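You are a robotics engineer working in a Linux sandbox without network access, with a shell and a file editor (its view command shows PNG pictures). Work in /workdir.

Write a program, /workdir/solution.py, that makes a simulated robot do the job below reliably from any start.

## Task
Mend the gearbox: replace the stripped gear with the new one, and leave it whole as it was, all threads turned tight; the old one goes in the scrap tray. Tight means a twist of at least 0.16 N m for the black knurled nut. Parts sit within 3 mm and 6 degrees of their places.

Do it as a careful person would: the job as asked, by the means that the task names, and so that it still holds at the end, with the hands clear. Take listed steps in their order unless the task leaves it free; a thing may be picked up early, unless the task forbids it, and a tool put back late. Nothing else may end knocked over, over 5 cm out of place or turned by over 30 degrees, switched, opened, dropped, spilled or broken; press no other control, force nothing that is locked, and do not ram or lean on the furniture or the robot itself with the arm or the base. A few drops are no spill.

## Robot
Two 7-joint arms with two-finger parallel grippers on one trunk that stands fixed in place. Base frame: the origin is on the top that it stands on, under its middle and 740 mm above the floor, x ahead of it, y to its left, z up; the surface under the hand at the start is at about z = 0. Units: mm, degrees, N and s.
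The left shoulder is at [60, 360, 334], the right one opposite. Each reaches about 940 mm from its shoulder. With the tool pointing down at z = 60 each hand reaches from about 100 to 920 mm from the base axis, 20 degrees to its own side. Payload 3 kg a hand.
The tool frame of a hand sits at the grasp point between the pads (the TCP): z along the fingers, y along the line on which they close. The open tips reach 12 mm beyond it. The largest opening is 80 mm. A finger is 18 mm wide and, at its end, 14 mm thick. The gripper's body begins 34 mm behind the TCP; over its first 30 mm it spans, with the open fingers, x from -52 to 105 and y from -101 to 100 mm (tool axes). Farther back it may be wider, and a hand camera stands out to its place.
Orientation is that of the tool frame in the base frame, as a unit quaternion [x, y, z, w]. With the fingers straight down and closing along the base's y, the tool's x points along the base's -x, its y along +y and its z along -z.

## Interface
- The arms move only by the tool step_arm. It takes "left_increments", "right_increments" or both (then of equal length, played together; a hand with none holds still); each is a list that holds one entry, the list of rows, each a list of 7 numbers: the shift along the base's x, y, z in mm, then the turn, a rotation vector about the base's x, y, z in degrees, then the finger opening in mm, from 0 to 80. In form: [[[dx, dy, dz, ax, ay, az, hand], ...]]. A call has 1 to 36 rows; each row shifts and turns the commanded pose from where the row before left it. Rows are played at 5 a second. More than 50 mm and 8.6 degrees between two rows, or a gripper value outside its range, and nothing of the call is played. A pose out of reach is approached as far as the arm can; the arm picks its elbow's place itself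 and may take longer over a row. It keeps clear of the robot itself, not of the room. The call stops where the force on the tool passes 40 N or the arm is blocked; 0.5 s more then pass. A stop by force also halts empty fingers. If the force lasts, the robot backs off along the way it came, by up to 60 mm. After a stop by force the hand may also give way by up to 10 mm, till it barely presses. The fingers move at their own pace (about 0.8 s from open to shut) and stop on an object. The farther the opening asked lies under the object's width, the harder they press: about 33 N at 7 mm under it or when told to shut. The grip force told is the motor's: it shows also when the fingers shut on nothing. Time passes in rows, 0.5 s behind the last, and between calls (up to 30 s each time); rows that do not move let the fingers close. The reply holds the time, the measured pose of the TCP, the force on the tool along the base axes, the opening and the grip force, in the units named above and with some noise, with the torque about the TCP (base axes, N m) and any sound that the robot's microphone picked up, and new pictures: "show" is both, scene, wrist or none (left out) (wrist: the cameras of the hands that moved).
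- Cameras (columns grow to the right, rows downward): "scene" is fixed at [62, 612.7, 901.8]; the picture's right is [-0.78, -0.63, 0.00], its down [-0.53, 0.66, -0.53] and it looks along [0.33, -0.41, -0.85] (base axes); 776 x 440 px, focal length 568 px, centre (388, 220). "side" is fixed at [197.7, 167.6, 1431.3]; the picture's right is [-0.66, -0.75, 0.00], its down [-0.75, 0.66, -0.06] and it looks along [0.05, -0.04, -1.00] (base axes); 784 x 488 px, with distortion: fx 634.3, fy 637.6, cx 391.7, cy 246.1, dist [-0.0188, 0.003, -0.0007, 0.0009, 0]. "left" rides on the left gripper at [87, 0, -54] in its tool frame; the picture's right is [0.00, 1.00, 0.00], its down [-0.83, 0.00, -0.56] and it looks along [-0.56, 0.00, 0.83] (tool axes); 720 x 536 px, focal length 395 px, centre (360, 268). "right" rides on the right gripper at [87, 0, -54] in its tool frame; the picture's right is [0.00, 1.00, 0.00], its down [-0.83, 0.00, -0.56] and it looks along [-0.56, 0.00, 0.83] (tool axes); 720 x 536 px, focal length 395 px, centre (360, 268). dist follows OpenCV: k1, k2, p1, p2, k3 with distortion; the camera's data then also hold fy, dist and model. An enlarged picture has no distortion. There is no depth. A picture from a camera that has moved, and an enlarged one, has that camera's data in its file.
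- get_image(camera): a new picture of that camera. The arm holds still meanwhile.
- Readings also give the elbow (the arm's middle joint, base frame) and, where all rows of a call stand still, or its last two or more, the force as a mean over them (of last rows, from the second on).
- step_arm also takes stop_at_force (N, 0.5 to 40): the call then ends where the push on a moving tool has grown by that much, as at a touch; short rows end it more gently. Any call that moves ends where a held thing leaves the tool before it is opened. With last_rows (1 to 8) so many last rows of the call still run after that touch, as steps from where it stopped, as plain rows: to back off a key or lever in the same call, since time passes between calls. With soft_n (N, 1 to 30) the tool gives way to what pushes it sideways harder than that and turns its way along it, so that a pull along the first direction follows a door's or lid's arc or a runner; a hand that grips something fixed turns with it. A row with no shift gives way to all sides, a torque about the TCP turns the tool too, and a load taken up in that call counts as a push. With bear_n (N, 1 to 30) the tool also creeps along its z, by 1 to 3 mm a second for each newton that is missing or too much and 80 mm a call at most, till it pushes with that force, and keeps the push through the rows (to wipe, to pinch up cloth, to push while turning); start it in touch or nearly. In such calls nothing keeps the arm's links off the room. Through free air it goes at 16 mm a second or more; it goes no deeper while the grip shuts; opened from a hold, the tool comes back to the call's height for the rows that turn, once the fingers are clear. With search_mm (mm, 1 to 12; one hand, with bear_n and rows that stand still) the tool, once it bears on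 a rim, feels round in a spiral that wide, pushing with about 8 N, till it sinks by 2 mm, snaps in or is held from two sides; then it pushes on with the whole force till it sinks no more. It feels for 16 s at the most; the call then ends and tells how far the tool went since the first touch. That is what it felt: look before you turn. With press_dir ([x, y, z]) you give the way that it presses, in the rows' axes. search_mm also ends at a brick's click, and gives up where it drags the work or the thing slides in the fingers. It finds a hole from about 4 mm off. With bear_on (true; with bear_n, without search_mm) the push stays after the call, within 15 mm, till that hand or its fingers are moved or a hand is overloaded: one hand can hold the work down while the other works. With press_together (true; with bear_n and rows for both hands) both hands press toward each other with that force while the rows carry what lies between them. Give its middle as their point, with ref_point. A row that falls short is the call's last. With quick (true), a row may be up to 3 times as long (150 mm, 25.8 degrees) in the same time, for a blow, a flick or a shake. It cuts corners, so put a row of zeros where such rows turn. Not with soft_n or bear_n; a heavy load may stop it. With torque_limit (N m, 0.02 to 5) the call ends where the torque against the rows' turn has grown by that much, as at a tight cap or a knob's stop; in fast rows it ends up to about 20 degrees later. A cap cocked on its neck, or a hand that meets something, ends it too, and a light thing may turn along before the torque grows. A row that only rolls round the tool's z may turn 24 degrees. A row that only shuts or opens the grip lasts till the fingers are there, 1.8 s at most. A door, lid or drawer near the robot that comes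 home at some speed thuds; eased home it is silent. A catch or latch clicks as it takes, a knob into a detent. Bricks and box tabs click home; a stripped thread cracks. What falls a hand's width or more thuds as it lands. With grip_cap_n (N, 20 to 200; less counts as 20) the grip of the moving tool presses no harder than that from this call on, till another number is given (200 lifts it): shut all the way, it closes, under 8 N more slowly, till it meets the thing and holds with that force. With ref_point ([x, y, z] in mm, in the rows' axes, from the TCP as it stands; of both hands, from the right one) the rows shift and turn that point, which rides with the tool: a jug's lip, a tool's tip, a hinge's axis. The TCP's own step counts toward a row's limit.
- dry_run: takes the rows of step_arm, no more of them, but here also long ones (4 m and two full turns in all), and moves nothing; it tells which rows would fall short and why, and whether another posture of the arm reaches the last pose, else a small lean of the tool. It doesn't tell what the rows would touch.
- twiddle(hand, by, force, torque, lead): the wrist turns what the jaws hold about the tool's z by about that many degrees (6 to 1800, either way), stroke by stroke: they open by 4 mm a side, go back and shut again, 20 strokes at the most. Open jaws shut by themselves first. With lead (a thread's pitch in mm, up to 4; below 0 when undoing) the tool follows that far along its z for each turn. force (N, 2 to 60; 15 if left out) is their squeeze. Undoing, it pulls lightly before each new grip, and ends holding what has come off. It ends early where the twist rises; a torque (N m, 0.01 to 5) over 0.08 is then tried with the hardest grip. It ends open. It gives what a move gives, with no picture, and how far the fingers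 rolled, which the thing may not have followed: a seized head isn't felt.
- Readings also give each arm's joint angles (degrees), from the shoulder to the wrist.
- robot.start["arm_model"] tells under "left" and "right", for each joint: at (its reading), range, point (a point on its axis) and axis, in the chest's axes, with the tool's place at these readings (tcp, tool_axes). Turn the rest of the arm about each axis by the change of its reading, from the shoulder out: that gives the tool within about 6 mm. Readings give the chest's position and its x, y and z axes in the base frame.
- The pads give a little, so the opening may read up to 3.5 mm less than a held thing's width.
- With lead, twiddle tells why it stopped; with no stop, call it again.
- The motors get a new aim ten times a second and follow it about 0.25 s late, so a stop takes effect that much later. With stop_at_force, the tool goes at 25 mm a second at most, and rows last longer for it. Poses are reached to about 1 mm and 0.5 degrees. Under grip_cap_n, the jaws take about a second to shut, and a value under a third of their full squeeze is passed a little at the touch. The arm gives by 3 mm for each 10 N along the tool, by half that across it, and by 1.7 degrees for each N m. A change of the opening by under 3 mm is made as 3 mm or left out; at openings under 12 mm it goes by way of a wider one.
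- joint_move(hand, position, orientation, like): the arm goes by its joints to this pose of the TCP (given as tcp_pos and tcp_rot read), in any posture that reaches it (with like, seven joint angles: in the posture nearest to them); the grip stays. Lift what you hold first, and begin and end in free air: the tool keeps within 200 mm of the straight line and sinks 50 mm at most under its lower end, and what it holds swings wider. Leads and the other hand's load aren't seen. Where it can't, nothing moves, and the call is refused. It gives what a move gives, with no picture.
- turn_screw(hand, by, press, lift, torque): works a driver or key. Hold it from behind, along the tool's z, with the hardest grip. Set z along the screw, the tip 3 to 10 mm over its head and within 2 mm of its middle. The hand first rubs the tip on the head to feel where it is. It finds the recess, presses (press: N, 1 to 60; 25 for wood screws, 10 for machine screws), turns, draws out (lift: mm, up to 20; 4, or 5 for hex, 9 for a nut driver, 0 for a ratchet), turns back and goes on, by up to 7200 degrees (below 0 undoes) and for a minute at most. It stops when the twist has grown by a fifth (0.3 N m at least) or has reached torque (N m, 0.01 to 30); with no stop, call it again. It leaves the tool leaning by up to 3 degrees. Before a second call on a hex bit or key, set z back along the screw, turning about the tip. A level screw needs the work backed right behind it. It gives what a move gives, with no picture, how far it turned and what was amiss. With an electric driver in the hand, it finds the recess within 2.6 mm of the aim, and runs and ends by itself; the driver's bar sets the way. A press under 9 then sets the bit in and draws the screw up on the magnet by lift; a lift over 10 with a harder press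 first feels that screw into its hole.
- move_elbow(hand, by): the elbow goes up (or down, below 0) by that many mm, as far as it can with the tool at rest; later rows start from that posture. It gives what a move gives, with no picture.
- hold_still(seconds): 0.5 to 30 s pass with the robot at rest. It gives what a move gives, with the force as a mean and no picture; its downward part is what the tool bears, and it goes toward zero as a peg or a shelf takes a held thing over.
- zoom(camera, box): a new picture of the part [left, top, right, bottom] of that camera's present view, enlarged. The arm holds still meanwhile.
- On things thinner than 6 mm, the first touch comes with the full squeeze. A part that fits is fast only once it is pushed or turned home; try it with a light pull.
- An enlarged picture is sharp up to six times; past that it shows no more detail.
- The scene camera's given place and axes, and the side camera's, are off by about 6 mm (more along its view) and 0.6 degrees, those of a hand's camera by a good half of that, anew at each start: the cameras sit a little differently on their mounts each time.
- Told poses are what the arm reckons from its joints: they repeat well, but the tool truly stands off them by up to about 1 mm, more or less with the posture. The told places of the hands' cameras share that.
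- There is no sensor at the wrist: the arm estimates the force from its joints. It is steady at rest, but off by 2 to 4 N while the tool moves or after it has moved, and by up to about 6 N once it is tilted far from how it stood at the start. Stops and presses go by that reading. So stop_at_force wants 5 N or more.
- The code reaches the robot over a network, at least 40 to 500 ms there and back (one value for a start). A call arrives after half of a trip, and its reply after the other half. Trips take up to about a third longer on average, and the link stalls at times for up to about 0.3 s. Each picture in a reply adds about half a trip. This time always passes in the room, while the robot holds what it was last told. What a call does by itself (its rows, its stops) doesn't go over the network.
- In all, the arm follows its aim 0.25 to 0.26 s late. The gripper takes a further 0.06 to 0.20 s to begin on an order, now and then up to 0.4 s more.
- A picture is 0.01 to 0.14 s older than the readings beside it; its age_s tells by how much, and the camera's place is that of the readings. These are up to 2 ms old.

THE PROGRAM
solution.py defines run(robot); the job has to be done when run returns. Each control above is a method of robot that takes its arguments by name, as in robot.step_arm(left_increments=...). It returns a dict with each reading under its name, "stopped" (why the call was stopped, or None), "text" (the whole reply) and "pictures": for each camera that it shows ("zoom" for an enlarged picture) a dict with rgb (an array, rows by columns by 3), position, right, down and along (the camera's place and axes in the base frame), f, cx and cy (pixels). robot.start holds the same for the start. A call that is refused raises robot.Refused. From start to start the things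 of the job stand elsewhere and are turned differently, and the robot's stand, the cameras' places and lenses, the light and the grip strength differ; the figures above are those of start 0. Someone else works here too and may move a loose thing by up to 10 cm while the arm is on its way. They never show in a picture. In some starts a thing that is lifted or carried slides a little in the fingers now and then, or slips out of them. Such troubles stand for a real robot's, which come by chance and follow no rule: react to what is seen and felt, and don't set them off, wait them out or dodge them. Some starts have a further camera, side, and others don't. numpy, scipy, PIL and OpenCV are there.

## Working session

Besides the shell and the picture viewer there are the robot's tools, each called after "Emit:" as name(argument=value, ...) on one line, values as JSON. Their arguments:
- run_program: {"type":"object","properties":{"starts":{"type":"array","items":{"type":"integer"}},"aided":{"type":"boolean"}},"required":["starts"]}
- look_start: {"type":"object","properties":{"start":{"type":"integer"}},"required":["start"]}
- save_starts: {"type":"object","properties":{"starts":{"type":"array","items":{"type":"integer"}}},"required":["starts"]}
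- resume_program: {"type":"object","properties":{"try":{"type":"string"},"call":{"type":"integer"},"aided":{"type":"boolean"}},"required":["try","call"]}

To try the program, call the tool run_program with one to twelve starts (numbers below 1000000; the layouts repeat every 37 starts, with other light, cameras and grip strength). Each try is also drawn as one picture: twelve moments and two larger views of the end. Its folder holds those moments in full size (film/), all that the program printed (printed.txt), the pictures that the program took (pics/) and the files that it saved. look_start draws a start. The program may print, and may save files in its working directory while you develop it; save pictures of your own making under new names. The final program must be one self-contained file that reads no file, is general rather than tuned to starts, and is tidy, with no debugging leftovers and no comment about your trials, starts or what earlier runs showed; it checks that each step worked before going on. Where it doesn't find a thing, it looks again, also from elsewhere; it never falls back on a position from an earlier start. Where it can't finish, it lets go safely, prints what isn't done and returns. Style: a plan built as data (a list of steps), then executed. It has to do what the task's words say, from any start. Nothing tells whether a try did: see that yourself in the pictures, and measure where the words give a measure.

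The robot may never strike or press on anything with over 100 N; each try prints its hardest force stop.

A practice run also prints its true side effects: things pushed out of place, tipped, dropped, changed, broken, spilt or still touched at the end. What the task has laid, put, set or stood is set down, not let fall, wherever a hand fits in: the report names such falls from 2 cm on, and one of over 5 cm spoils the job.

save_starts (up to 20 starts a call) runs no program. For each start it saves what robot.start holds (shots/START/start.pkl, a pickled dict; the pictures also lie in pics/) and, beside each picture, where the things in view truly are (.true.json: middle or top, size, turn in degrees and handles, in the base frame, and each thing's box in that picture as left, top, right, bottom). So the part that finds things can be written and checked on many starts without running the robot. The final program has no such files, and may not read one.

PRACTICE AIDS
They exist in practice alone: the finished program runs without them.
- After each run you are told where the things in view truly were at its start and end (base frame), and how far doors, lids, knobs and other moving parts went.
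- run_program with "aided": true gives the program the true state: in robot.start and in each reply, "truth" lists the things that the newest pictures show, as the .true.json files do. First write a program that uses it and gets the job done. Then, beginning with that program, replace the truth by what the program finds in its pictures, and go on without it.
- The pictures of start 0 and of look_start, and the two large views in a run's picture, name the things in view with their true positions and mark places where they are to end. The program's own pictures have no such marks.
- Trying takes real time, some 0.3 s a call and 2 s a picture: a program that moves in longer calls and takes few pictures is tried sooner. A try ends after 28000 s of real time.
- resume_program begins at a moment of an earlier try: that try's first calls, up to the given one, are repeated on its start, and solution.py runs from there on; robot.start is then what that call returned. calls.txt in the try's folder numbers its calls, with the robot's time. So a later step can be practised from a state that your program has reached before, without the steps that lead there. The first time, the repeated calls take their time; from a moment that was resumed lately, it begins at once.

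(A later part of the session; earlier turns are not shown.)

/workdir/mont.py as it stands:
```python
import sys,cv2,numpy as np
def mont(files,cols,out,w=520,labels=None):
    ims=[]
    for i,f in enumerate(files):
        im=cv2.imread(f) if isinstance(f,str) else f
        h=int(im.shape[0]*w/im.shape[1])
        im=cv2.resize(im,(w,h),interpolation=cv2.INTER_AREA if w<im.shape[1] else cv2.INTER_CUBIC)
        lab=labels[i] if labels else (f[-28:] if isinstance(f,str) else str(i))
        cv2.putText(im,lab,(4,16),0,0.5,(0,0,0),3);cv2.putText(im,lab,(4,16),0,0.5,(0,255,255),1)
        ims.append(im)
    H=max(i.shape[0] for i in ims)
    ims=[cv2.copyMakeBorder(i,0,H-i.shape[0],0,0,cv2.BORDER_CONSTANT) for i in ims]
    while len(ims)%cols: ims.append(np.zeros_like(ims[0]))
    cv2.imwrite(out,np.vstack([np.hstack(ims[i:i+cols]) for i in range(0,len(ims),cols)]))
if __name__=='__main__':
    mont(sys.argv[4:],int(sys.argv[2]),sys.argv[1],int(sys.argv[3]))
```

View /workdir/v/a.png

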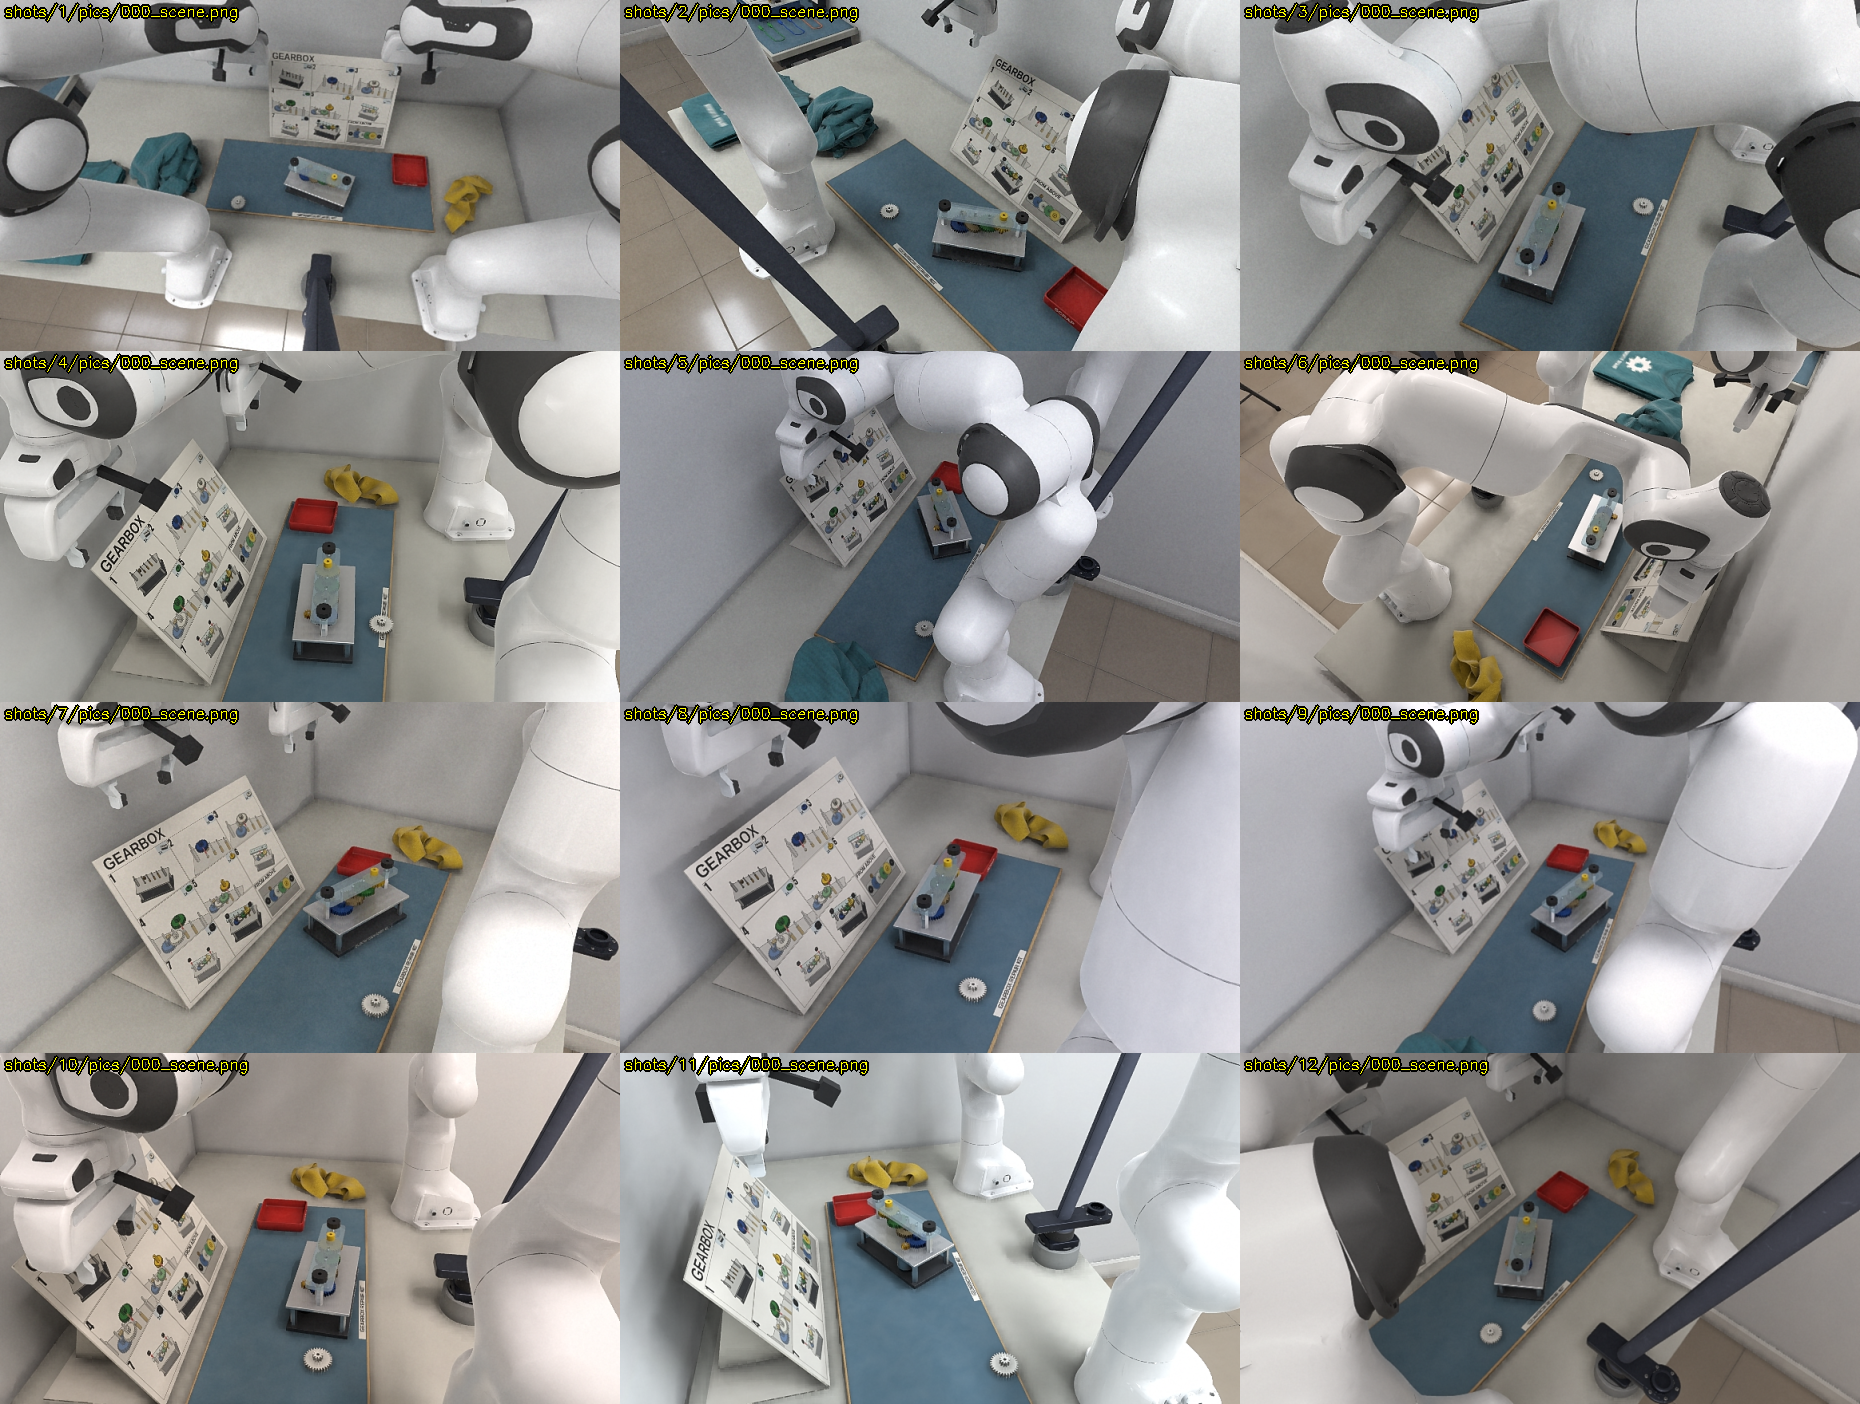

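```bash
cd /workdir; cat > dump2.py <<'E'
import pickle,json,glob,numpy as np
for s in range(37):
    th={}
    for f in glob.glob(f'shots/{s}/pics/*.true.json'):
        for t in json.load(open(f))['things']:
            th[(t['name'],tuple(t.get('centre',t.get('top'))))]=t
    fr=[t for k,t in th.items() if k[0]=='gearbox frame'][0]
    a=np.radians(fr['yaw']);R=np.array([[np.cos(a),np.sin(a)],[-np.sin(a),np.cos(a)]])
    o=[]
    for k,t in sorted(th.items()):
        if k[0] in('blue gear','green gear','clear gear cover','black knurled nut','stripped gear','yellow output gear','new gear') or 'gear ' in k[0]+' ':
            p=R@(np.array(k[1][:2])-fr['centre'][:2])
            o.append(f"{k[0].split()[0]}({p[0]:.0f},{p[1]:.0f},{k[1][2]:.0f},y{(t['yaw']-fr['yaw']+180)%360-180:.0f},{int(t['size'][0])})")
    print(s,' '.join(o), {k[0] for k in th}-{'blue gear','green gear','clear gear cover','black knurled nut','stripped gear','yellow output gear','new gear','scrap','scrap tray','gearbox frame','gearbox repair leaflet','gearbox repair kit board'})
E
python3 dump2.py
```

```text
0 black(-83,0,132,y0,27) black(83,-0,132,y0,27) blue(-45,0,85,y0,48) clear(0,0,120,y0,194) green(15,-0,103,y0,47) new(-338,-20,21,y61,47) stripped(-15,0,94,y0,47) yellow(45,-0,119,y0,47) set()
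1 black(83,-0,132,y0,27) black(-84,1,132,y0,27) blue(-45,1,85,y0,48) clear(0,0,120,y0,194) green(15,0,103,y0,47) new(-224,-147,21,y-6,47) stripped(-15,1,94,y0,47) yellow(45,0,119,y0,47) {'teal t-shirt'}
2 black(-82,-0,132,y0,27) black(82,0,132,y0,27) blue(-45,0,85,y0,48) clear(0,0,120,y0,194) green(16,0,103,y0,47) new(-232,54,21,y-104,47) stripped(-15,1,94,y0,47) yellow(45,-0,119,y0,47) set()
3 black(-83,-0,132,y0,27) black(83,-1,132,y0,27) blue(-45,-0,85,y0,48) clear(0,0,120,y0,194) green(15,-1,103,y0,47) new(190,-164,21,y2,47) stripped(-15,-0,94,y0,47) yellow(45,-1,119,y0,47) {'teal t-shirt'}
4 black(-82,0,132,y0,27) black(83,-0,132,y0,27) blue(-44,1,85,y0,48) clear(0,0,120,y0,194) green(15,1,103,y0,47) new(-5,-110,21,y-138,47) stripped(-15,0,94,y0,47) yellow(45,0,119,y0,47) set()
5 black(-83,-1,132,y0,27) black(84,0,132,y0,27) blue(-45,-0,85,y0,48) clear(0,0,120,y0,194) green(16,-0,103,y0,47) new(-309,126,21,y-159,47) stripped(-15,-1,94,y0,47) yellow(45,-0,119,y0,47) set()
6 black(-83,-0,132,y0,27) black(83,0,132,y0,27) blue(-46,0,85,y0,48) clear(0,0,120,y0,194) green(15,-0,103,y0,47) new(-213,-82,21,y121,47) stripped(-15,0,94,y0,47) yellow(45,0,119,y0,47) {'teal t-shirt'}
7 black(83,1,132,y0,27) black(-83,0,132,y0,27) blue(-45,-0,85,y0,48) clear(0,0,120,y0,194) green(15,0,103,y0,47) new(-132,-186,21,y99,47) stripped(-15,-0,94,y0,47) yellow(45,0,119,y0,47) set()
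8 black(-83,-1,132,y0,27) black(82,1,132,y0,27) blue(-45,-1,85,y0,48) clear(-1,0,120,y0,194) green(14,0,103,y0,47) new(-144,-112,21,y-78,47) stripped(-15,-0,94,y0,47) yellow(44,1,119,y0,47) {'yellow cloth'}
9 black(83,-0,132,y0,27) black(-83,0,132,y0,27) blue(-45,1,85,y0,48) clear(0,0,120,y0,194) green(15,0,103,y0,47) new(-251,-119,21,y-179,47) stripped(-15,-0,94,y0,47) yellow(45,0,119,y0,47) set()
10 black(82,-1,132,y0,27) black(-83,0,132,y0,27) blue(-45,-0,85,y0,48) clear(0,0,120,y0,194) green(14,-0,103,y0,47) new(-157,-12,21,y127,47) stripped(-15,-0,94,y0,47) yellow(44,-1,119,y0,47) {'teal t-shirt'}
11 black(-82,-0,132,y0,27) black(83,-1,132,y0,27) blue(-45,-0,85,y0,48) clear(0,0,120,y0,194) green(16,-1,103,y0,47) new(-344,69,21,y122,47) stripped(-15,0,94,y0,47) yellow(45,-1,119,y0,47) set()
12 black(-83,-0,132,y0,27) black(83,0,132,y0,27) blue(-45,-0,85,y0,48) clear(0,0,120,y0,194) green(15,0,103,y0,47) new(-192,49,21,y-119,47) stripped(-14,0,94,y0,47) yellow(45,0,119,y0,47) {'yellow cloth'}
13 black(83,-0,132,y0,27) black(-82,0,132,y0,27) blue(-44,0,85,y0,48) clear(0,0,120,y0,194) green(15,-0,103,y0,47) new(-264,-197,21,y2,47) stripped(-14,0,94,y0,47) yellow(45,-0,119,y0,47) {'yellow cloth'}
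14 black(83,0,132,y0,27) black(-83,1,132,y0,27) blue(-45,1,85,y0,48) clear(0,0,120,y0,194) green(15,-0,103,y0,47) new(-281,-193,21,y170,47) stripped(-15,0,94,y0,47) yellow(46,-0,119,y0,47) {'teal t-shirt'}
15 black(83,1,132,y0,27) black(-83,-1,132,y0,27) blue(-45,-0,85,y0,48) clear(0,0,120,y0,194) green(15,0,103,y0,47) new(-171,-166,21,y63,47) stripped(-15,-0,94,y0,47) yellow(45,0,119,y0,47) set()
16 black(-83,0,132,y0,27) black(82,1,132,y0,27) blue(-45,0,85,y0,48) clear(0,0,120,y0,194) green(15,0,103,y0,47) new(-354,-54,21,y-15,47) stripped(-15,1,94,y0,47) yellow(45,1,119,y0,47) {'yellow cloth'}
17 black(-83,-0,132,y0,27) black(83,-1,132,y0,27) blue(-45,-0,85,y0,48) clear(0,0,120,y0,194) green(15,-0,103,y0,47) new(-127,-119,21,y31,47) stripped(-14,-1,94,y0,47) yellow(46,-0,119,y0,47) {'teal t-shirt'}
18 black(83,-1,132,y0,27) black(-83,-0,132,y0,27) blue(-45,0,85,y0,48) clear(0,0,120,y0,194) green(15,-1,103,y0,47) new(41,-107,21,y37,47) stripped(-15,-0,94,y0,47) yellow(45,-0,119,y0,47) {'teal t-shirt'}
19 black(-83,0,132,y0,27) black(83,-0,132,y0,27) blue(-45,-0,85,y0,48) clear(0,0,120,y0,194) green(15,-1,103,y0,47) new(-365,21,21,y46,47) stripped(-15,-0,94,y0,47) yellow(45,0,119,y0,47) {'yellow cloth'}
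20 black(83,-0,132,y0,27) black(-83,0,132,y0,27) blue(-44,-0,85,y0,48) clear(0,0,120,y0,194) green(15,0,103,y0,47) new(-17,-121,21,y-43,47) stripped(-15,-0,94,y0,47) yellow(46,-1,119,y0,47) set()
21 black(-83,-0,132,y0,27) black(83,0,132,y0,27) blue(-45,-0,85,y0,48) clear(0,0,120,y0,194) green(15,-1,103,y0,47) new(-191,5,21,y7,47) stripped(-15,-0,94,y0,47) yellow(45,-1,119,y0,47) {'teal t-shirt'}
22 black(83,-1,132,y0,27) black(-82,0,132,y0,27) blue(-45,-0,85,y0,48) clear(0,0,120,y0,194) green(15,0,103,y0,47) new(-306,-83,21,y63,47) stripped(-15,-0,94,y0,47) yellow(45,-1,119,y0,47) set()
23 black(-83,2,132,y0,27) black(84,-1,132,y0,27) blue(-44,1,85,y0,48) clear(0,0,120,y0,194) green(15,-0,103,y0,47) new(20,-112,21,y0,47) stripped(-15,1,94,y0,47) yellow(45,-0,119,y0,47) {'teal t-shirt'}
24 black(83,1,132,y0,27) black(-83,-1,132,y0,27) blue(-45,-1,85,y0,48) clear(0,0,120,y0,194) green(15,0,103,y0,47) new(-135,-321,21,y125,47) stripped(-15,-0,94,y0,47) yellow(45,0,119,y0,47) set()
25 black(-83,1,132,y0,27) black(83,-1,132,y0,27) blue(-45,0,85,y0,48) clear(0,0,120,y0,194) green(15,-0,103,y0,47) new(-144,-97,21,y59,47) stripped(-15,0,94,y0,47) yellow(44,-0,119,y0,47) {'teal t-shirt'}
26 black(-84,0,132,y0,27) black(83,-0,132,y0,27) blue(-45,0,85,y0,48) clear(0,0,120,y0,194) green(15,1,103,y0,47) new(-278,9,21,y58,47) stripped(-16,1,94,y0,47) yellow(45,-0,119,y0,47) {'yellow cloth'}
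27 black(83,-0,132,y0,27) black(-83,-1,132,y0,27) blue(-45,-0,85,y0,48) clear(0,0,120,y0,194) green(15,0,103,y0,47) new(-137,-181,21,y-97,47) stripped(-15,-0,94,y0,47) yellow(45,-1,119,y0,47) set()
28 black(83,1,132,y0,27) black(-84,0,132,y0,27) blue(-45,0,85,y0,48) clear(0,0,120,y0,194) green(15,-0,103,y0,47) new(-148,-270,21,y-61,47) stripped(-15,0,94,y0,47) yellow(45,0,119,y0,47) {'yellow cloth'}
29 black(83,-0,132,y0,27) black(-83,-0,132,y0,27) blue(-45,-1,85,y0,48) clear(0,0,120,y0,194) green(15,-0,103,y0,47) new(-276,-138,21,y11,47) stripped(-15,0,94,y0,47) yellow(44,0,119,y0,47) set()
30 black(-83,-1,132,y0,27) black(83,1,132,y0,27) blue(-45,0,85,y0,48) clear(0,0,120,y0,194) green(15,0,103,y0,47) new(-158,-180,21,y117,47) stripped(-15,-0,94,y0,47) yellow(45,-0,119,y0,47) {'yellow cloth'}
31 black(-83,-1,132,y0,27) black(83,-0,132,y0,27) blue(-45,-1,85,y0,48) clear(0,0,120,y0,194) green(15,-0,103,y0,47) new(-244,-28,21,y-89,47) stripped(-15,-1,94,y0,47) yellow(45,-0,119,y0,47) set()
32 black(82,0,132,y0,27) black(-83,1,132,y0,27) blue(-46,0,85,y0,48) clear(0,0,120,y0,194) green(14,0,103,y0,47) new(-19,-137,21,y35,47) stripped(-15,0,94,y0,47) yellow(45,-0,119,y0,47) {'teal t-shirt'}
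33 black(82,-0,132,y0,27) black(-83,-1,132,y0,27) blue(-45,-1,85,y0,48) clear(0,0,120,y0,194) green(15,-0,103,y0,47) new(-333,-173,21,y89,47) stripped(-15,-1,94,y0,47) yellow(45,-0,119,y0,47) {'yellow cloth'}
34 black(82,-0,132,y0,27) black(-83,-1,132,y0,27) blue(-45,-1,85,y0,48) clear(0,0,120,y0,194) green(15,-0,103,y0,47) new(-7,-142,21,y149,47) stripped(-15,-1,94,y0,47) yellow(45,-0,119,y0,47) set()
35 black(-83,-1,132,y0,27) black(82,0,132,y0,27) blue(-45,-0,85,y0,48) clear(0,0,120,y0,194) green(15,-1,103,y0,47) new(-68,-163,21,y-15,47) stripped(-15,-0,94,y0,47) yellow(45,-1,119,y0,47) {'teal t-shirt'}
36 black(82,-1,132,y0,27) black(-83,-0,132,y0,27) blue(-45,0,85,y0,48) clear(0,0,120,y0,194) green(15,-1,103,y0,47) new(-265,-28,21,y-178,47) stripped(-15,-0,94,y0,47) yellow(45,-0,119,y0,47) {'teal t-shirt'}
```

```bash
cd /workdir; cat > lib0.py <<'E'
import numpy as np, os, sys, time
from scipy.spatial.transform import Rotation as Rot
DOWN=Rot.from_quat([0,1,0,0])
def ori(yaw=0,pitch=0,roll=0):
    return Rot.from_euler('z',yaw,degrees=True)*Rot.from_euler('y',pitch,degrees=True)*Rot.from_euler('x',roll,degrees=True)*DOWN
class Arm:
    def __init__(s,robot,side):
        s.r=robot;s.side=side;s.last=robot.start
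        s.p=np.array(robot.start[side+'_tcp_pos'],float);s.R=Rot.from_quat(robot.start[side+'_tcp_rot']);s.g=robot.start[side+'_opening']
    def upd(s,rep):
        s.last=rep
        s.p=np.array(rep[s.side+'_tcp_pos'],float);s.R=Rot.from_quat(rep[s.side+'_tcp_rot'])
        return rep
    def rows(s,rows,**kw):
        return s.upd(s.r.step_arm(**{s.side+'_increments':[[list(map(float,r)) for r in rows]]},**kw))
    def go(s,p=None,R=None,g=None,step=40,astep=8,still=1,**kw):
        p=s.p if p is None else np.array(p,float);R=s.R if R is None else R
        if g is not None:s.g=g
        d=p-s.p;w=(R*s.R.inv()).as_rotvec(degrees=True)
        n=int(max(1,np.ceil(np.linalg.norm(d)/step),np.ceil(np.linalg.norm(w)/astep)))
        rows=[[*(d/n),*(w/n),s.g]]*n+[[0,0,0,0,0,0,s.g]]*still
        while len(rows)>36:
            s.rows(rows[:30]);rows=rows[30:]
        return s.rows(rows,**kw)
def look_pose(target,dist,yaw,elev):
    # camera looks at target from a direction: yaw of view, elev = degrees below level
    R=ori(yaw,pitch=(elev-55.85))
    along=R.apply([-0.5613,0,0.8276]);cam=np.array(target)-along*dist
    return cam-R.apply([87,0,-54]),R
E
cat lib0.py > solution.py; cat >> solution.py <<'E'
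def run(robot):
    print(os.getcwd(),os.path.exists('/workdir/lib0.py'),[m for m in dir(robot) if m[0]!='_'])
    L=Arm(robot,'left');Rr=Arm(robot,'right')
    Rr.go([400,-330,380])
    c=np.array([377,104,110.])
    p,R=look_pose([618,189,133],400,0,40);print(p)
    L.go(p,R,show='wrist')
    robot.zoom(camera='left',box=[120,80,360,270]);robot.zoom(camera='left',box=[360,80,600,270]);robot.zoom(camera='left',box=[120,260,360,450]);robot.zoom(camera='left',box=[360,260,600,450])
    for yaw,el,d in [(20,56,240),(20,90,220),(20,30,260),(-70,56,260)]:
        p,R=look_pose(c,d,yaw,el);print(p)
        r=L.go(p,R,show='wrist');print(r['text'])
        robot.zoom(camera='left',box=[220,164,500,372])
    p,R=look_pose([242,415,20],200,0,70)
    L.go([300,400,300]);L.go(p,R,show='wrist');robot.zoom(camera='left',box=[290,216,430,320])
E
```

```text
(no output)
```

Emit:
run_program(starts=[0], aided=true)

```text
start 0: the program ran to its end; ended at 22 s after 17 calls; force stops 0; side effects: none; picture: runs/003_start0/film.png
truly, at the start (base frame, mm): gearbox frame middle [377.0, 104.0, 72.0], turned -70.0 degrees; blue gear middle [362.0, 146.0, 85.0], turned -70.0 degrees; new gear middle [242.0, 415.0, 21.0], turned -9.0 degrees; green gear middle [382.0, 90.0, 103.0], turned -70.0 degrees; yellow output gear middle [392.0, 62.0, 119.0], turned -70.0 degrees; clear gear cover middle [377.0, 104.0, 120.0], turned -70.0 degrees; black knurled nut middle [349.0, 182.0, 132.0], turned -70.0 degrees; black knurled nut middle [405.0, 26.0, 132.0], turned -70.0 degrees; stripped gear middle [372.0, 118.0, 94.0], turned -70.0 degrees; scrap top [416.0, -145.0, 16.0], turned -90.0 degrees; gearbox repair leaflet middle [618.0, 189.0, 133.0], turned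 -89.0 degrees; scrap tray middle [416.0, -145.0, 25.0], turned -90.0 degrees; gearbox repair kit board middle [350.0, 150.0, 6.0], turned -90.0 degrees
truly, at the end (base frame, mm): gearbox frame middle [377.0, 104.0, 72.0], turned -70.0 degrees; blue gear middle [362.0, 146.0, 85.0], turned -70.0 degrees; new gear middle [242.0, 415.0, 21.0], turned -9.0 degrees; green gear middle [382.0, 90.0, 103.0], turned -70.0 degrees; yellow output gear middle [392.0, 62.0, 119.0], turned -70.0 degrees; clear gear cover middle [377.0, 104.0, 120.0], turned -70.0 degrees; black knurled nut middle [349.0, 182.0, 132.0], turned -70.0 degrees; black knurled nut middle [405.0, 26.0, 132.0], turned -70.0 degrees; stripped gear middle [372.0, 118.0, 94.0], turned -70.0 degrees; scrap top [416.0, -145.0, 16.0], turned -90.0 degrees; teal t-shirt middle [323.0, 627.0, 45.0], its own corners (two of the hem, then the upper outer ends) [[333.0, 621.0, 55.0], [339.0, 712.0, 1.0], [344.0, 643.0, 1.0], [203.0, 665.0, 1.0]], the middle of its top edge [288.0, 643.0, 4.0], 13% lying open; gearbox repair kit board middle [350.0, 150.0, 6.0], turned -90.0 degrees; yellow cloth middle [310.0, -348.0, 20.0], its own corners [[200.0, -310.0, 1.0], [305.0, -362.0, 1.0], [354.0, -429.0, 1.0], [317.0, -285.0, 1.0]], 20% lying open; scrap tray middle [416.0, -145.0, 25.0], turned -90.0 degrees; gearbox repair leaflet middle [618.0, 189.0, 133.0], turned -89.0 degrees
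, -100.0]
chest position: [0.1, -0.0, 334.0]
chest axes: [[1.0, -0.0001, 0.0], [0.0001, 1.0, 0.0], [0.0, 0.0, 1.0]]
[416.18511662 118.26221608 236.47047564]
t: 10.0
left_tcp_pos: [416.0, 118.3, 236.5]
left_tcp_rot: [-0.162, 0.942, -0.053, -0.289]
left_ft_force: [-0.2, 0.1, 2.2]
left_moment: [-0.07, -0.24, 0.23]
left_opening: 80.0
left_gripper_force: 0.0
left_joint angles: [9.1, 1.6, 15.5, 130.9, 23.8, 74.6, 32.2]
left_elbow: [144.1, 324.0, 648.0]
right_tcp_pos: [400.3, -329.7, 380.1]
right_tcp_rot: [0.0, 1.0, -0.001, 0.0]
right_ft_force: [-2.4, -0.1, -1.8]
right_moment: [0.06, -0.04, 0.01]
right_opening: 80.0
right_gripper_force: 0.1
right_joint angles: [16.7, -40.0, -9.7, 147.8, -6.6, 71.9, 11.3]
right_elbow: [-71.2, -414.1, 628.1]
left joints allow a turn about the tool's z of: [240.0, -80.0]
chest position: [0.2, -0.0, 334.0]
chest axes: [[1.0, -0.0001, 0.0], [0.0001, 1.0, 0.0], [0.0, 0.0, 1.0]]
[261.12086912  61.82344559 229.35055972]
t: 13.0
left_tcp_pos: [260.1, 61.2, 229.0]
left_tcp_rot: [-0.173, 0.959, 0.037, 0.221]
left_ft_force: [-0.3, 0.8, 0.6]
left_moment: [-0.02, -0.06, -0.03]
left_opening: 80.0
left_gripper_force: 0.2
left_joint angles: [17.2, -37.4, 53.7, 163.3, 5.6, 38.6, 81.2]
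left_elbow: [-105.9, 342.0, 615.0]
right_tcp_pos: [400.1, -329.7, 380.1]
right_tcp_rot: [0.0, 1.0, -0.001, 0.0]
right_ft_force: [-1.7, 0.8, -1.0]
right_moment: [-0.06, -0.04, 0.03]
right_opening: 80.0
right_gripper_force: 0.0
right_joint angles: [16.7, -40.0, -9.7, 147.8, -6.6, 72.0, 11.3]
right_elbow: [-71.2, -414.1, 628.1]
left joints allow a turn about the tool's z of: [320.0, -70.0]
chest position: [-0.0, -0.0, 334.0]
chest axes: [[1.0, 0.0001, 0.0], [-0.0001, 1.0, 0.0], [0.0, 0.0, 1.0]]
[356.98640377 158.98690373 271.32974681]
t: 16.8
left_tcp_pos: [357.8, 158.2, 271.7]
left_tcp_rot: [0.576, 0.817, 0.0, -0.003]
left_ft_force: [-0.9, 0.1, -2.3]
left_moment: [-0.2, -0.43, -0.02]
left_opening: 80.0
left_gripper_force: 0.1
left_joint angles: [37.4, -28.9, -3.3, 156.8, -2.1, 52.4, -34.6]
left_elbow: [-0.9, 412.9, 650.0]
right_tcp_pos: [400.3, -329.7, 380.1]
right_tcp_rot: [0.0, 1.0, -0.001, 0.0]
right_ft_force: [-1.7, 0.7, -1.1]
right_moment: [-0.07, -0.04, 0.04]
right_opening: 80.0
right_gripper_force: 0.0
right_joint angles: [16.7, -40.0, -9.7, 147.8, -6.6, 71.9, 11.3]
right_elbow: [-71.2, -414.1, 628.1]
left joints allow a turn about the tool's z of: [220.0, -200.0]
chest position: [0.1, -0.0, 334.0]
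chest axes: [[1.0, 0.0, 0.0], [0.0, 1.0, 0.0], [0.0, 0.0, 1.0]]
```

```bash
cd /workdir; ls -R runs/003_start0; head -3 runs/003_start0/printed.txt; cat runs/003_start0/calls.txt | cut -c1-200; cat runs/003_start0/pics/*002*json
```

```text
runs/003_start0:
calls.txt
film
film.png
pics
printed.txt
solution.py

runs/003_start0/film:
00_0s.png
01_0s.png
02_5s.png
03_5s.png
04_10s.png
05_10s.png
06_17s.png
07_17s.png
08_22s.png
09_22s.png
10_22s.png
11_22s.png

runs/003_start0/pics:
000_left.json
000_left.png
000_right.json
000_right.png
000_scene.json
000_scene.png
000_side.json
000_side.png
002_left.json
002_left.png
003_zoom.json
003_zoom.png
004_zoom.json
004_zoom.png
005_zoom.json
005_zoom.png
007_zoom.json
007_zoom.png
008_left.json
008_left.png
009_zoom.json
009_zoom.png
010_left.json
010_left.png
011_zoom.json
011_zoom.png
013_left.json
013_left.png
014_zoom.json
014_zoom.png
015_left.json
015_left.png
017_zoom.json
017_zoom.png
019_left.json
019_left.png
020_zoom.json
020_zoom.png
/workdir/runs/003_start0 True ['Refused', 'start']
[410.04338834 189.         361.94750418]
[332.5213298   87.81108799 254.74841396]
1 2.7 s step_arm
2 4.2 s step_arm
3 4.5 s zoom
4 4.9 s zoom
5 5.2 s zoom
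6 5.6 s zoom
7 7.6 s step_arm
8 7.9 s zoom
9 10.0 s step_arm
10 10.3 s zoom
11 13.0 s step_arm
12 13.3 s zoom
13 16.8 s step_arm
14 17.1 s zoom
15 19.6 s step_arm
16 21.5 s step_arm
17 21.8 s zoom
{"position": [312.2, 189.9, 389.8], "right": [0.0029, 1.0, -0.001], "down": [0.6436, -0.0012, 0.7653], "along": [0.7653, -0.0029, -0.6436], "f": 395.3, "cx": 360.0, "cy": 268.0, "age_s": 0.036}
```

```bash
cd /workdir; P=runs/003_start0/pics; python3 mont.py v/a.png 2 800 $P/003_zoom.png $P/004_zoom.png $P/005_zoom.png $P/007_zoom.png; python3 mont.py v/b.png 2 900 $P/009_zoom.png $P/011_zoom.png $P/014_zoom.png $P/017_zoom.png; cat $P/009_zoom.json; python3 -c "
import cv2;print(cv2.imread('$P/009_zoom.png').shape)"
```

```text
{"position": [251.6, 58.9, 308.5], "right": [-0.3466, 0.938, 0.0034], "down": [0.779, 0.2859, 0.5581], "along": [0.5225, 0.196, -0.8297], "f": 1016.5, "cx": 360.0, "cy": 268.0, "age_s": 0.044}(536, 720, 3)
```

View /workdir/v/a.png

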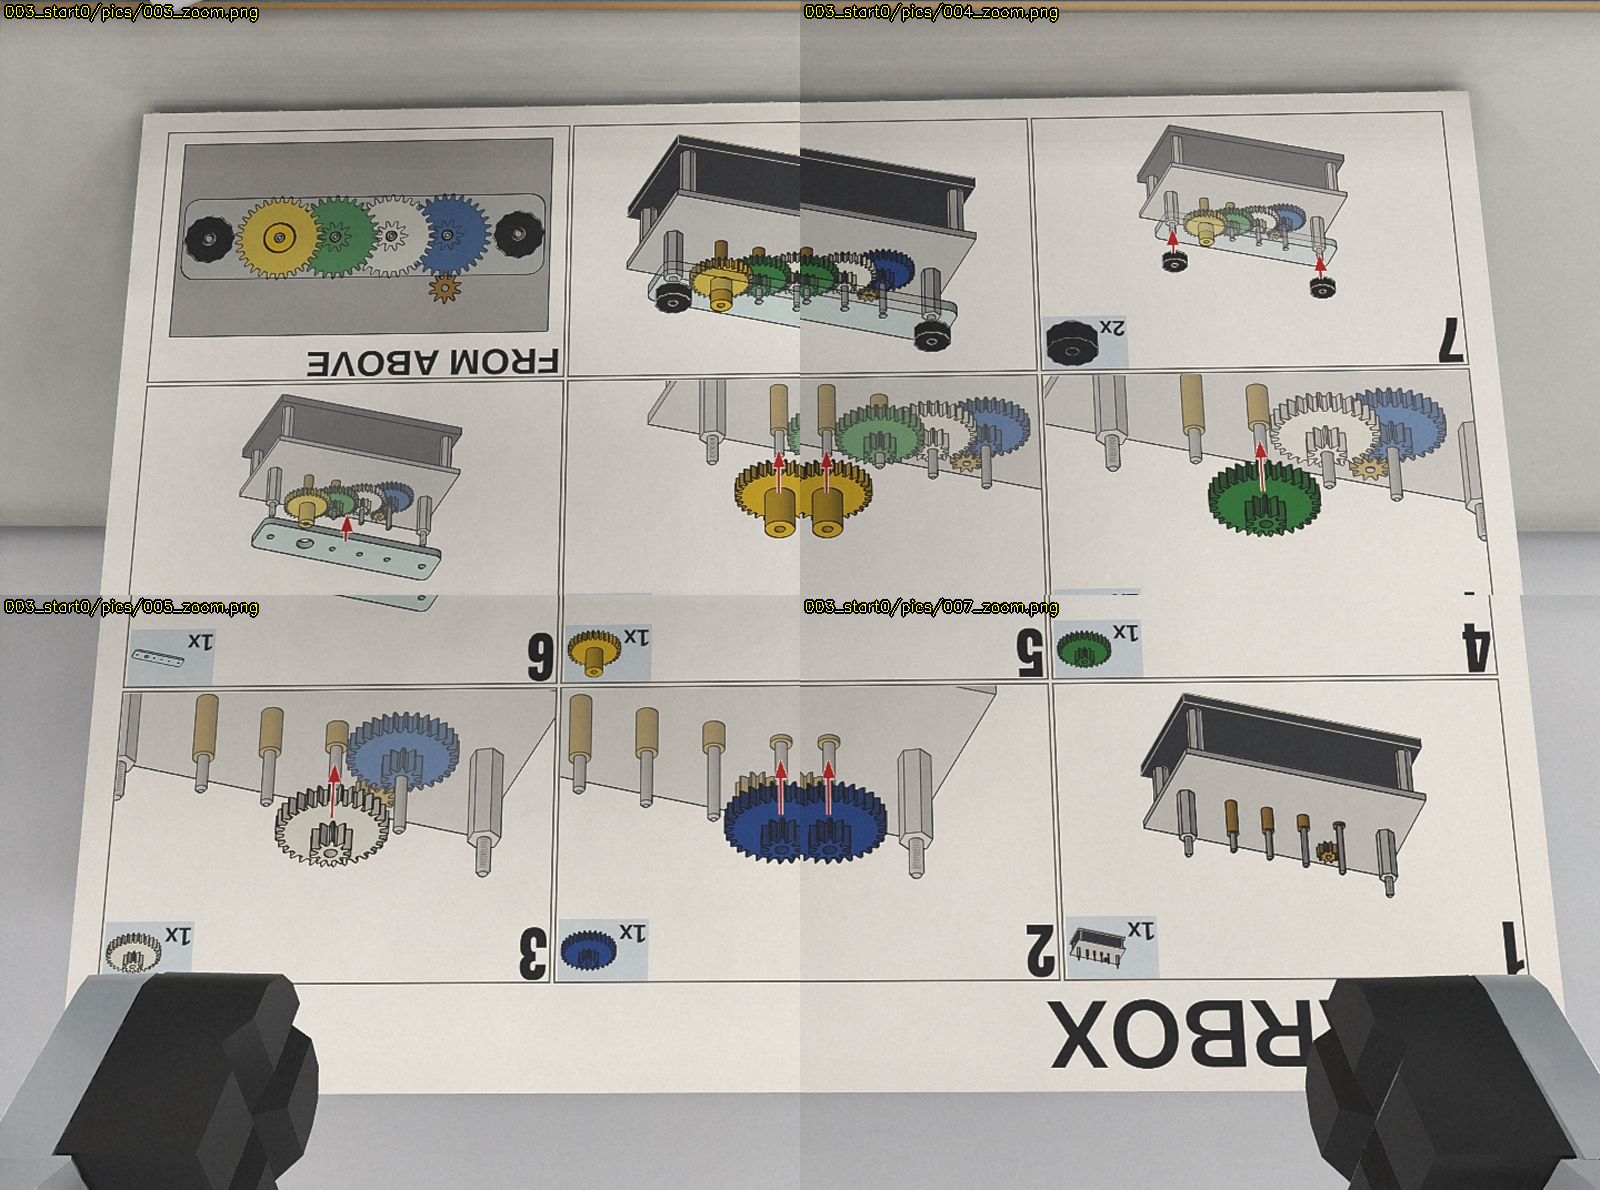

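View /workdir/v/b.png

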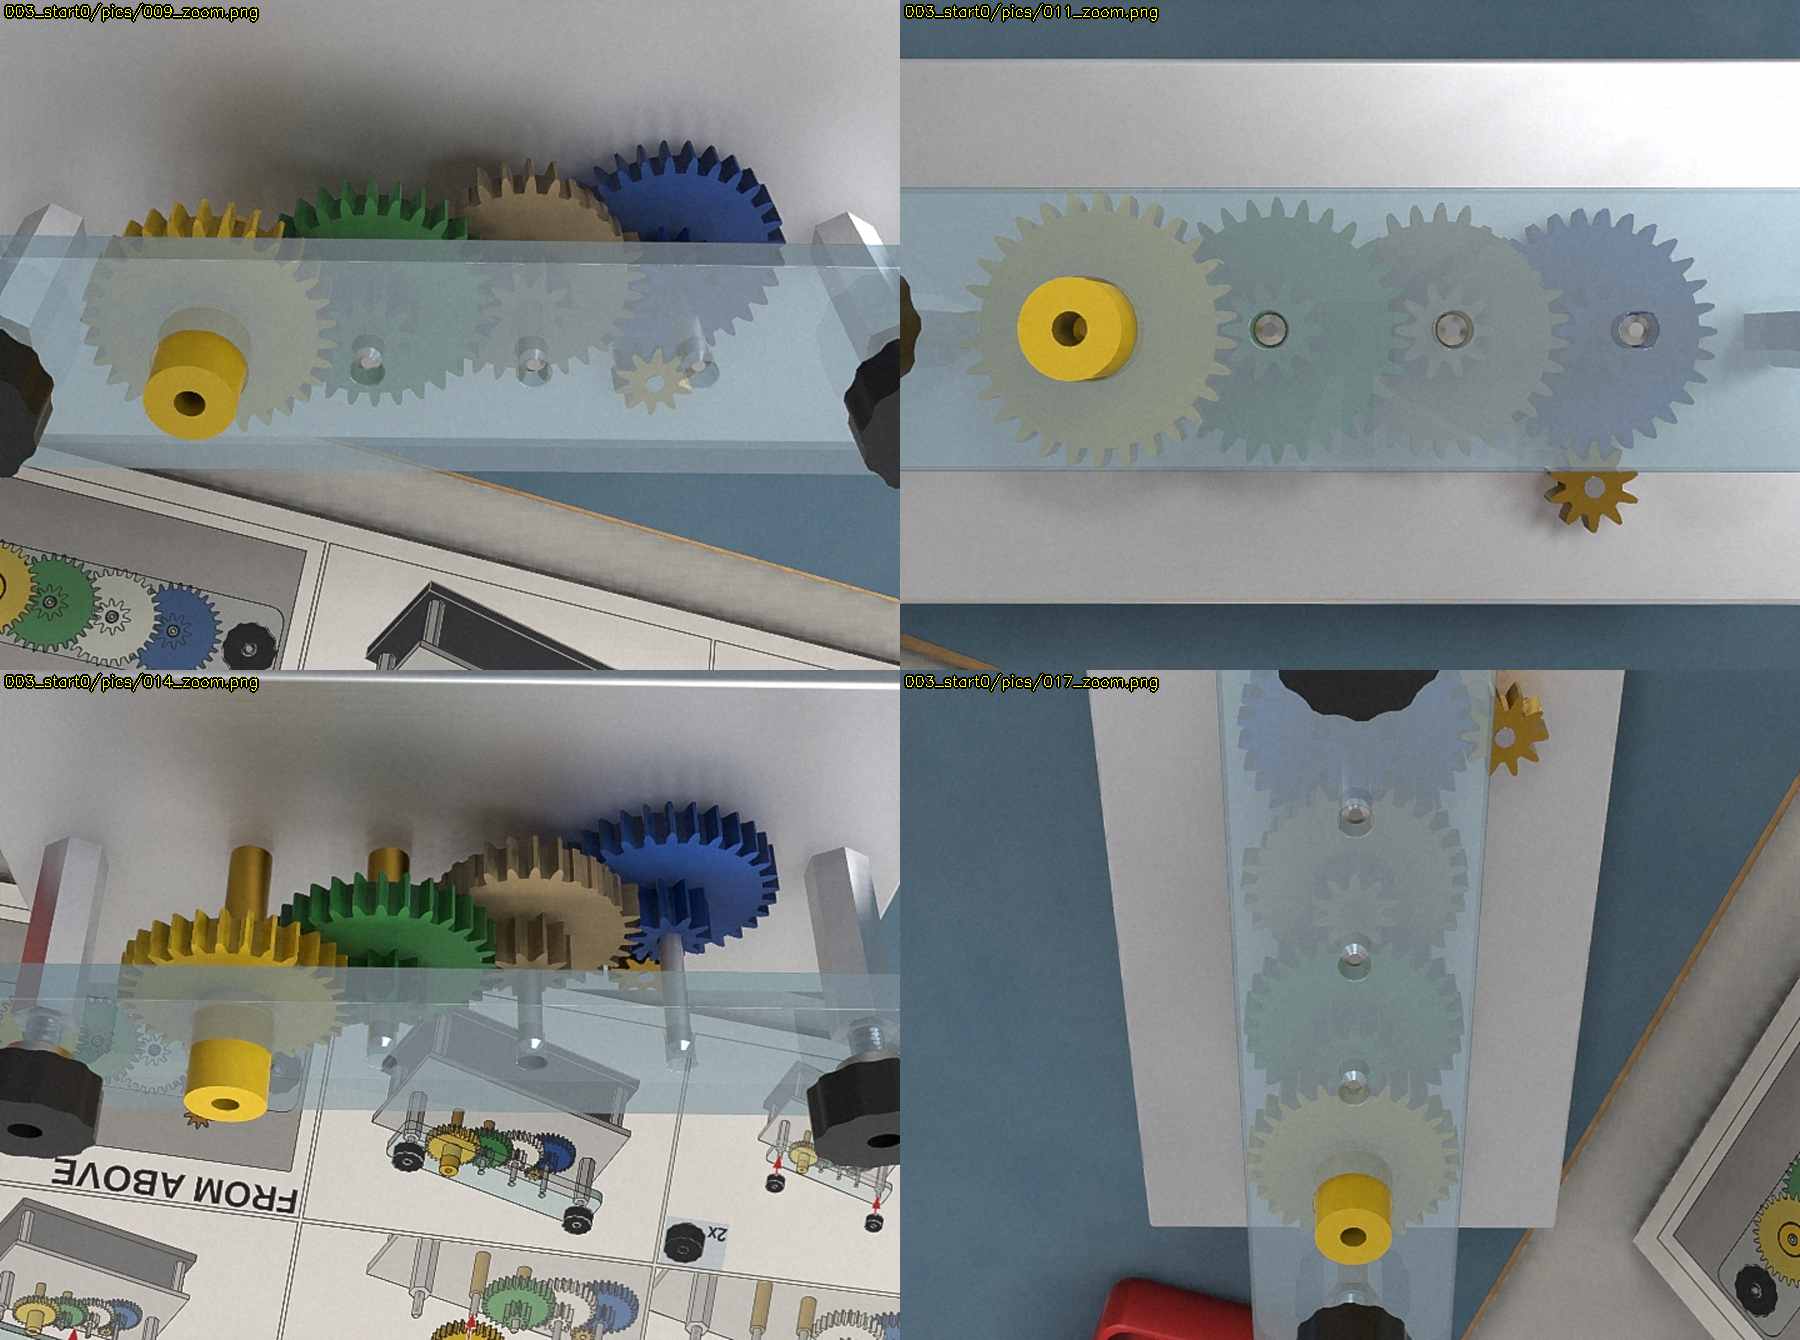

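```bash
cd /workdir; cat > dump3.py <<'E'
import pickle,numpy as np
from scipy.spatial.transform import Rotation as Rot
for s in range(0,37,2):
    d=pickle.load(open(f'shots/{s}/start.pkl','rb'))
    o=[]
    for h in('left','right'):
        p=d['pictures'][h];R=Rot.from_quat(d[h+'_tcp_rot'])
        o.append(f"{h} {np.round(R.inv().apply(p['position']-np.array(d[h+'_tcp_pos'])),1)} {np.round(R.inv().apply(p['along']),3)} f{p['f']} {p['cx']},{p['cy']} {p['rgb'].shape[:2]} {p.get('dist','')}")
    for h in('scene','side'):
        p=d['pictures'][h];o.append(f"{h} f{p['f']} {p['rgb'].shape[:2]} {'D' if 'dist' in p else ''}")
    print(s,*o)
E
python3 dump3.py; python3 mont.py v/a.png 4 470 $(for i in 1 2 3 4 5 6 7 8 9 10 11 12; do echo shots/$i/pics/000_left.png; done)
```

```text
0 left [ 86.6   0.6 -53.5] [-0.561  0.001  0.828] f395.3 360.0,268.0 (536, 720)  right [ 86.7   0.5 -52.4] [-0.562  0.     0.828] f395.3 360.0,268.0 (536, 720)  scene f568.3 (440, 776)  side f634.3 (488, 784) D
2 left [ 86.   -0.6 -52.3] [-0.564 -0.002  0.826] f395.3 360.0,268.0 (536, 720)  right [ 86.7  -0.5 -52.2] [-0.563 -0.002  0.826] f395.3 360.0,268.0 (536, 720)  scene f537.7 (440, 776)  side f484.9 (488, 784) D
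4 left [ 87.1   0.2 -53.5] [-0.562  0.001  0.827] f395.3 360.0,268.0 (536, 720)  right [ 87.3   0.  -52.4] [-0.562  0.001  0.827] f395.3 360.0,268.0 (536, 720)  scene f604.4 (440, 776)  side f578.3 (488, 784) D
6 left [ 86.4  -0.7 -53.7] [-0.564 -0.001  0.826] f395.3 360.0,268.0 (536, 720)  right [ 86.5  -0.7 -52.3] [-0.564  0.     0.826] f395.3 360.0,268.0 (536, 720)  scene f444.2 (440, 776)  side f634.3 (488, 784) D
8 left [ 87.3   0.  -53.5] [-0.563  0.     0.827] f395.3 360.0,268.0 (536, 720)  right [ 87.3  -0.4 -52.3] [-0.562  0.001  0.827] f395.3 360.0,268.0 (536, 720)  scene f604.4 (440, 776)  side f599.8 (488, 784) D
10 left [ 86.7   0.3 -53.7] [-0.562 -0.001  0.827] f395.3 360.0,268.0 (536, 720)  right [ 86.9   0.5 -52.4] [-0.562 -0.002  0.827] f395.3 360.0,268.0 (536, 720)  scene f588.3 (440, 776)  side f561.3 (488, 784) D
12 left [ 86.   -0.3 -53.7] [-0.56   0.     0.828] f395.3 360.0,268.0 (536, 720)  right [ 85.9  -0.6 -52.2] [-0.561 -0.     0.828] f395.3 360.0,268.0 (536, 720)  scene f502.1 (440, 776)  side f634.3 (488, 784) D
14 left [ 86.8  -0.9 -54. ] [-0.562 -0.001  0.827] f395.3 360.0,268.0 (536, 720)  right [ 87.7  -0.6 -51.7] [-0.562 -0.001  0.827] f395.3 360.0,268.0 (536, 720)  scene f604.4 (440, 776)  side f634.3 (488, 784) D
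16 left [ 87.1  -0.9 -53.7] [-0.562 -0.002  0.827] f395.3 360.0,268.0 (536, 720)  right [ 86.7  -0.9 -51.9] [-0.563 -0.001  0.827] f395.3 360.0,268.0 (536, 720)  scene f458.4 (440, 776)  side f634.3 (488, 784) D
18 left [ 85.7  -0.3 -53.4] [-0.564 -0.002  0.826] f395.3 360.0,268.0 (536, 720)  right [ 85.8  -0.3 -52.2] [-0.563 -0.002  0.827] f395.3 360.0,268.0 (536, 720)  scene f604.4 (440, 776)  side f570.3 (488, 784) D
20 left [ 86.6  -0.5 -53.9] [-0.562  0.     0.827] f395.3 360.0,268.0 (536, 720)  right [ 86.2  -0.7 -52.1] [-0.563  0.001  0.826] f395.3 360.0,268.0 (536, 720)  scene f280.2 (440, 776)  side f531.6 (488, 784) D
22 left [ 87.   -0.5 -53.5] [-0.562  0.     0.827] f395.3 360.0,268.0 (536, 720)  right [ 86.8  -0.3 -52.1] [-0.563 -0.     0.827] f395.3 360.0,268.0 (536, 720)  scene f604.4 (440, 776)  side f632.4 (488, 784) D
24 left [ 86.6  -0.4 -53.7] [-0.563 -0.     0.827] f395.3 360.0,268.0 (536, 720)  right [ 86.7  -0.5 -52.3] [-0.563  0.     0.827] f395.3 360.0,268.0 (536, 720)  scene f604.4 (440, 776)  side f634.3 (488, 784) D
26 left [ 87.3   0.  -53.7] [-0.563  0.     0.827] f395.3 360.0,268.0 (536, 720)  right [ 87.4  -0.1 -52.2] [-0.562  0.001  0.827] f395.3 360.0,268.0 (536, 720)  scene f586.6 (440, 776)  side f634.3 (488, 784) D
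28 left [ 86.9  -0.2 -53.6] [-0.563  0.001  0.827] f395.3 360.0,268.0 (536, 720)  right [ 87.    0.  -52.7] [-0.563  0.001  0.827] f395.3 360.0,268.0 (536, 720)  scene f604.4 (440, 776)  side f492.1 (488, 784) D
30 left [ 86.2   0.  -53.5] [-0.562  0.001  0.827] f395.3 360.0,268.0 (536, 720)  right [ 86.    0.3 -52.3] [-0.562  0.001  0.827] f395.3 360.0,268.0 (536, 720)  scene f604.4 (440, 776)  side f437.6 (488, 784) D
32 left [ 86.6  -0.7 -53.7] [-0.562 -0.     0.827] f395.3 360.0,268.0 (536, 720)  right [ 86.4  -0.5 -52.7] [-0.562 -0.001  0.827] f395.3 360.0,268.0 (536, 720)  scene f560.6 (440, 776)  side f634.3 (488, 784) D
34 left [ 87.   -0.2 -53.8] [-0.561  0.002  0.828] f395.3 360.0,268.0 (536, 720)  right [ 86.9  -0.8 -52.2] [-0.562  0.001  0.827] f395.3 360.0,268.0 (536, 720)  scene f604.4 (440, 776)  side f605.0 (488, 784) D
36 left [ 86.5   0.3 -53.5] [-0.562  0.     0.827] f395.3 360.0,268.0 (536, 720)  right [ 86.4   0.5 -52.7] [-0.563 -0.     0.827] f395.3 360.0,268.0 (536, 720)  scene f525.6 (440, 776)  side f512.7 (488, 784) D
```

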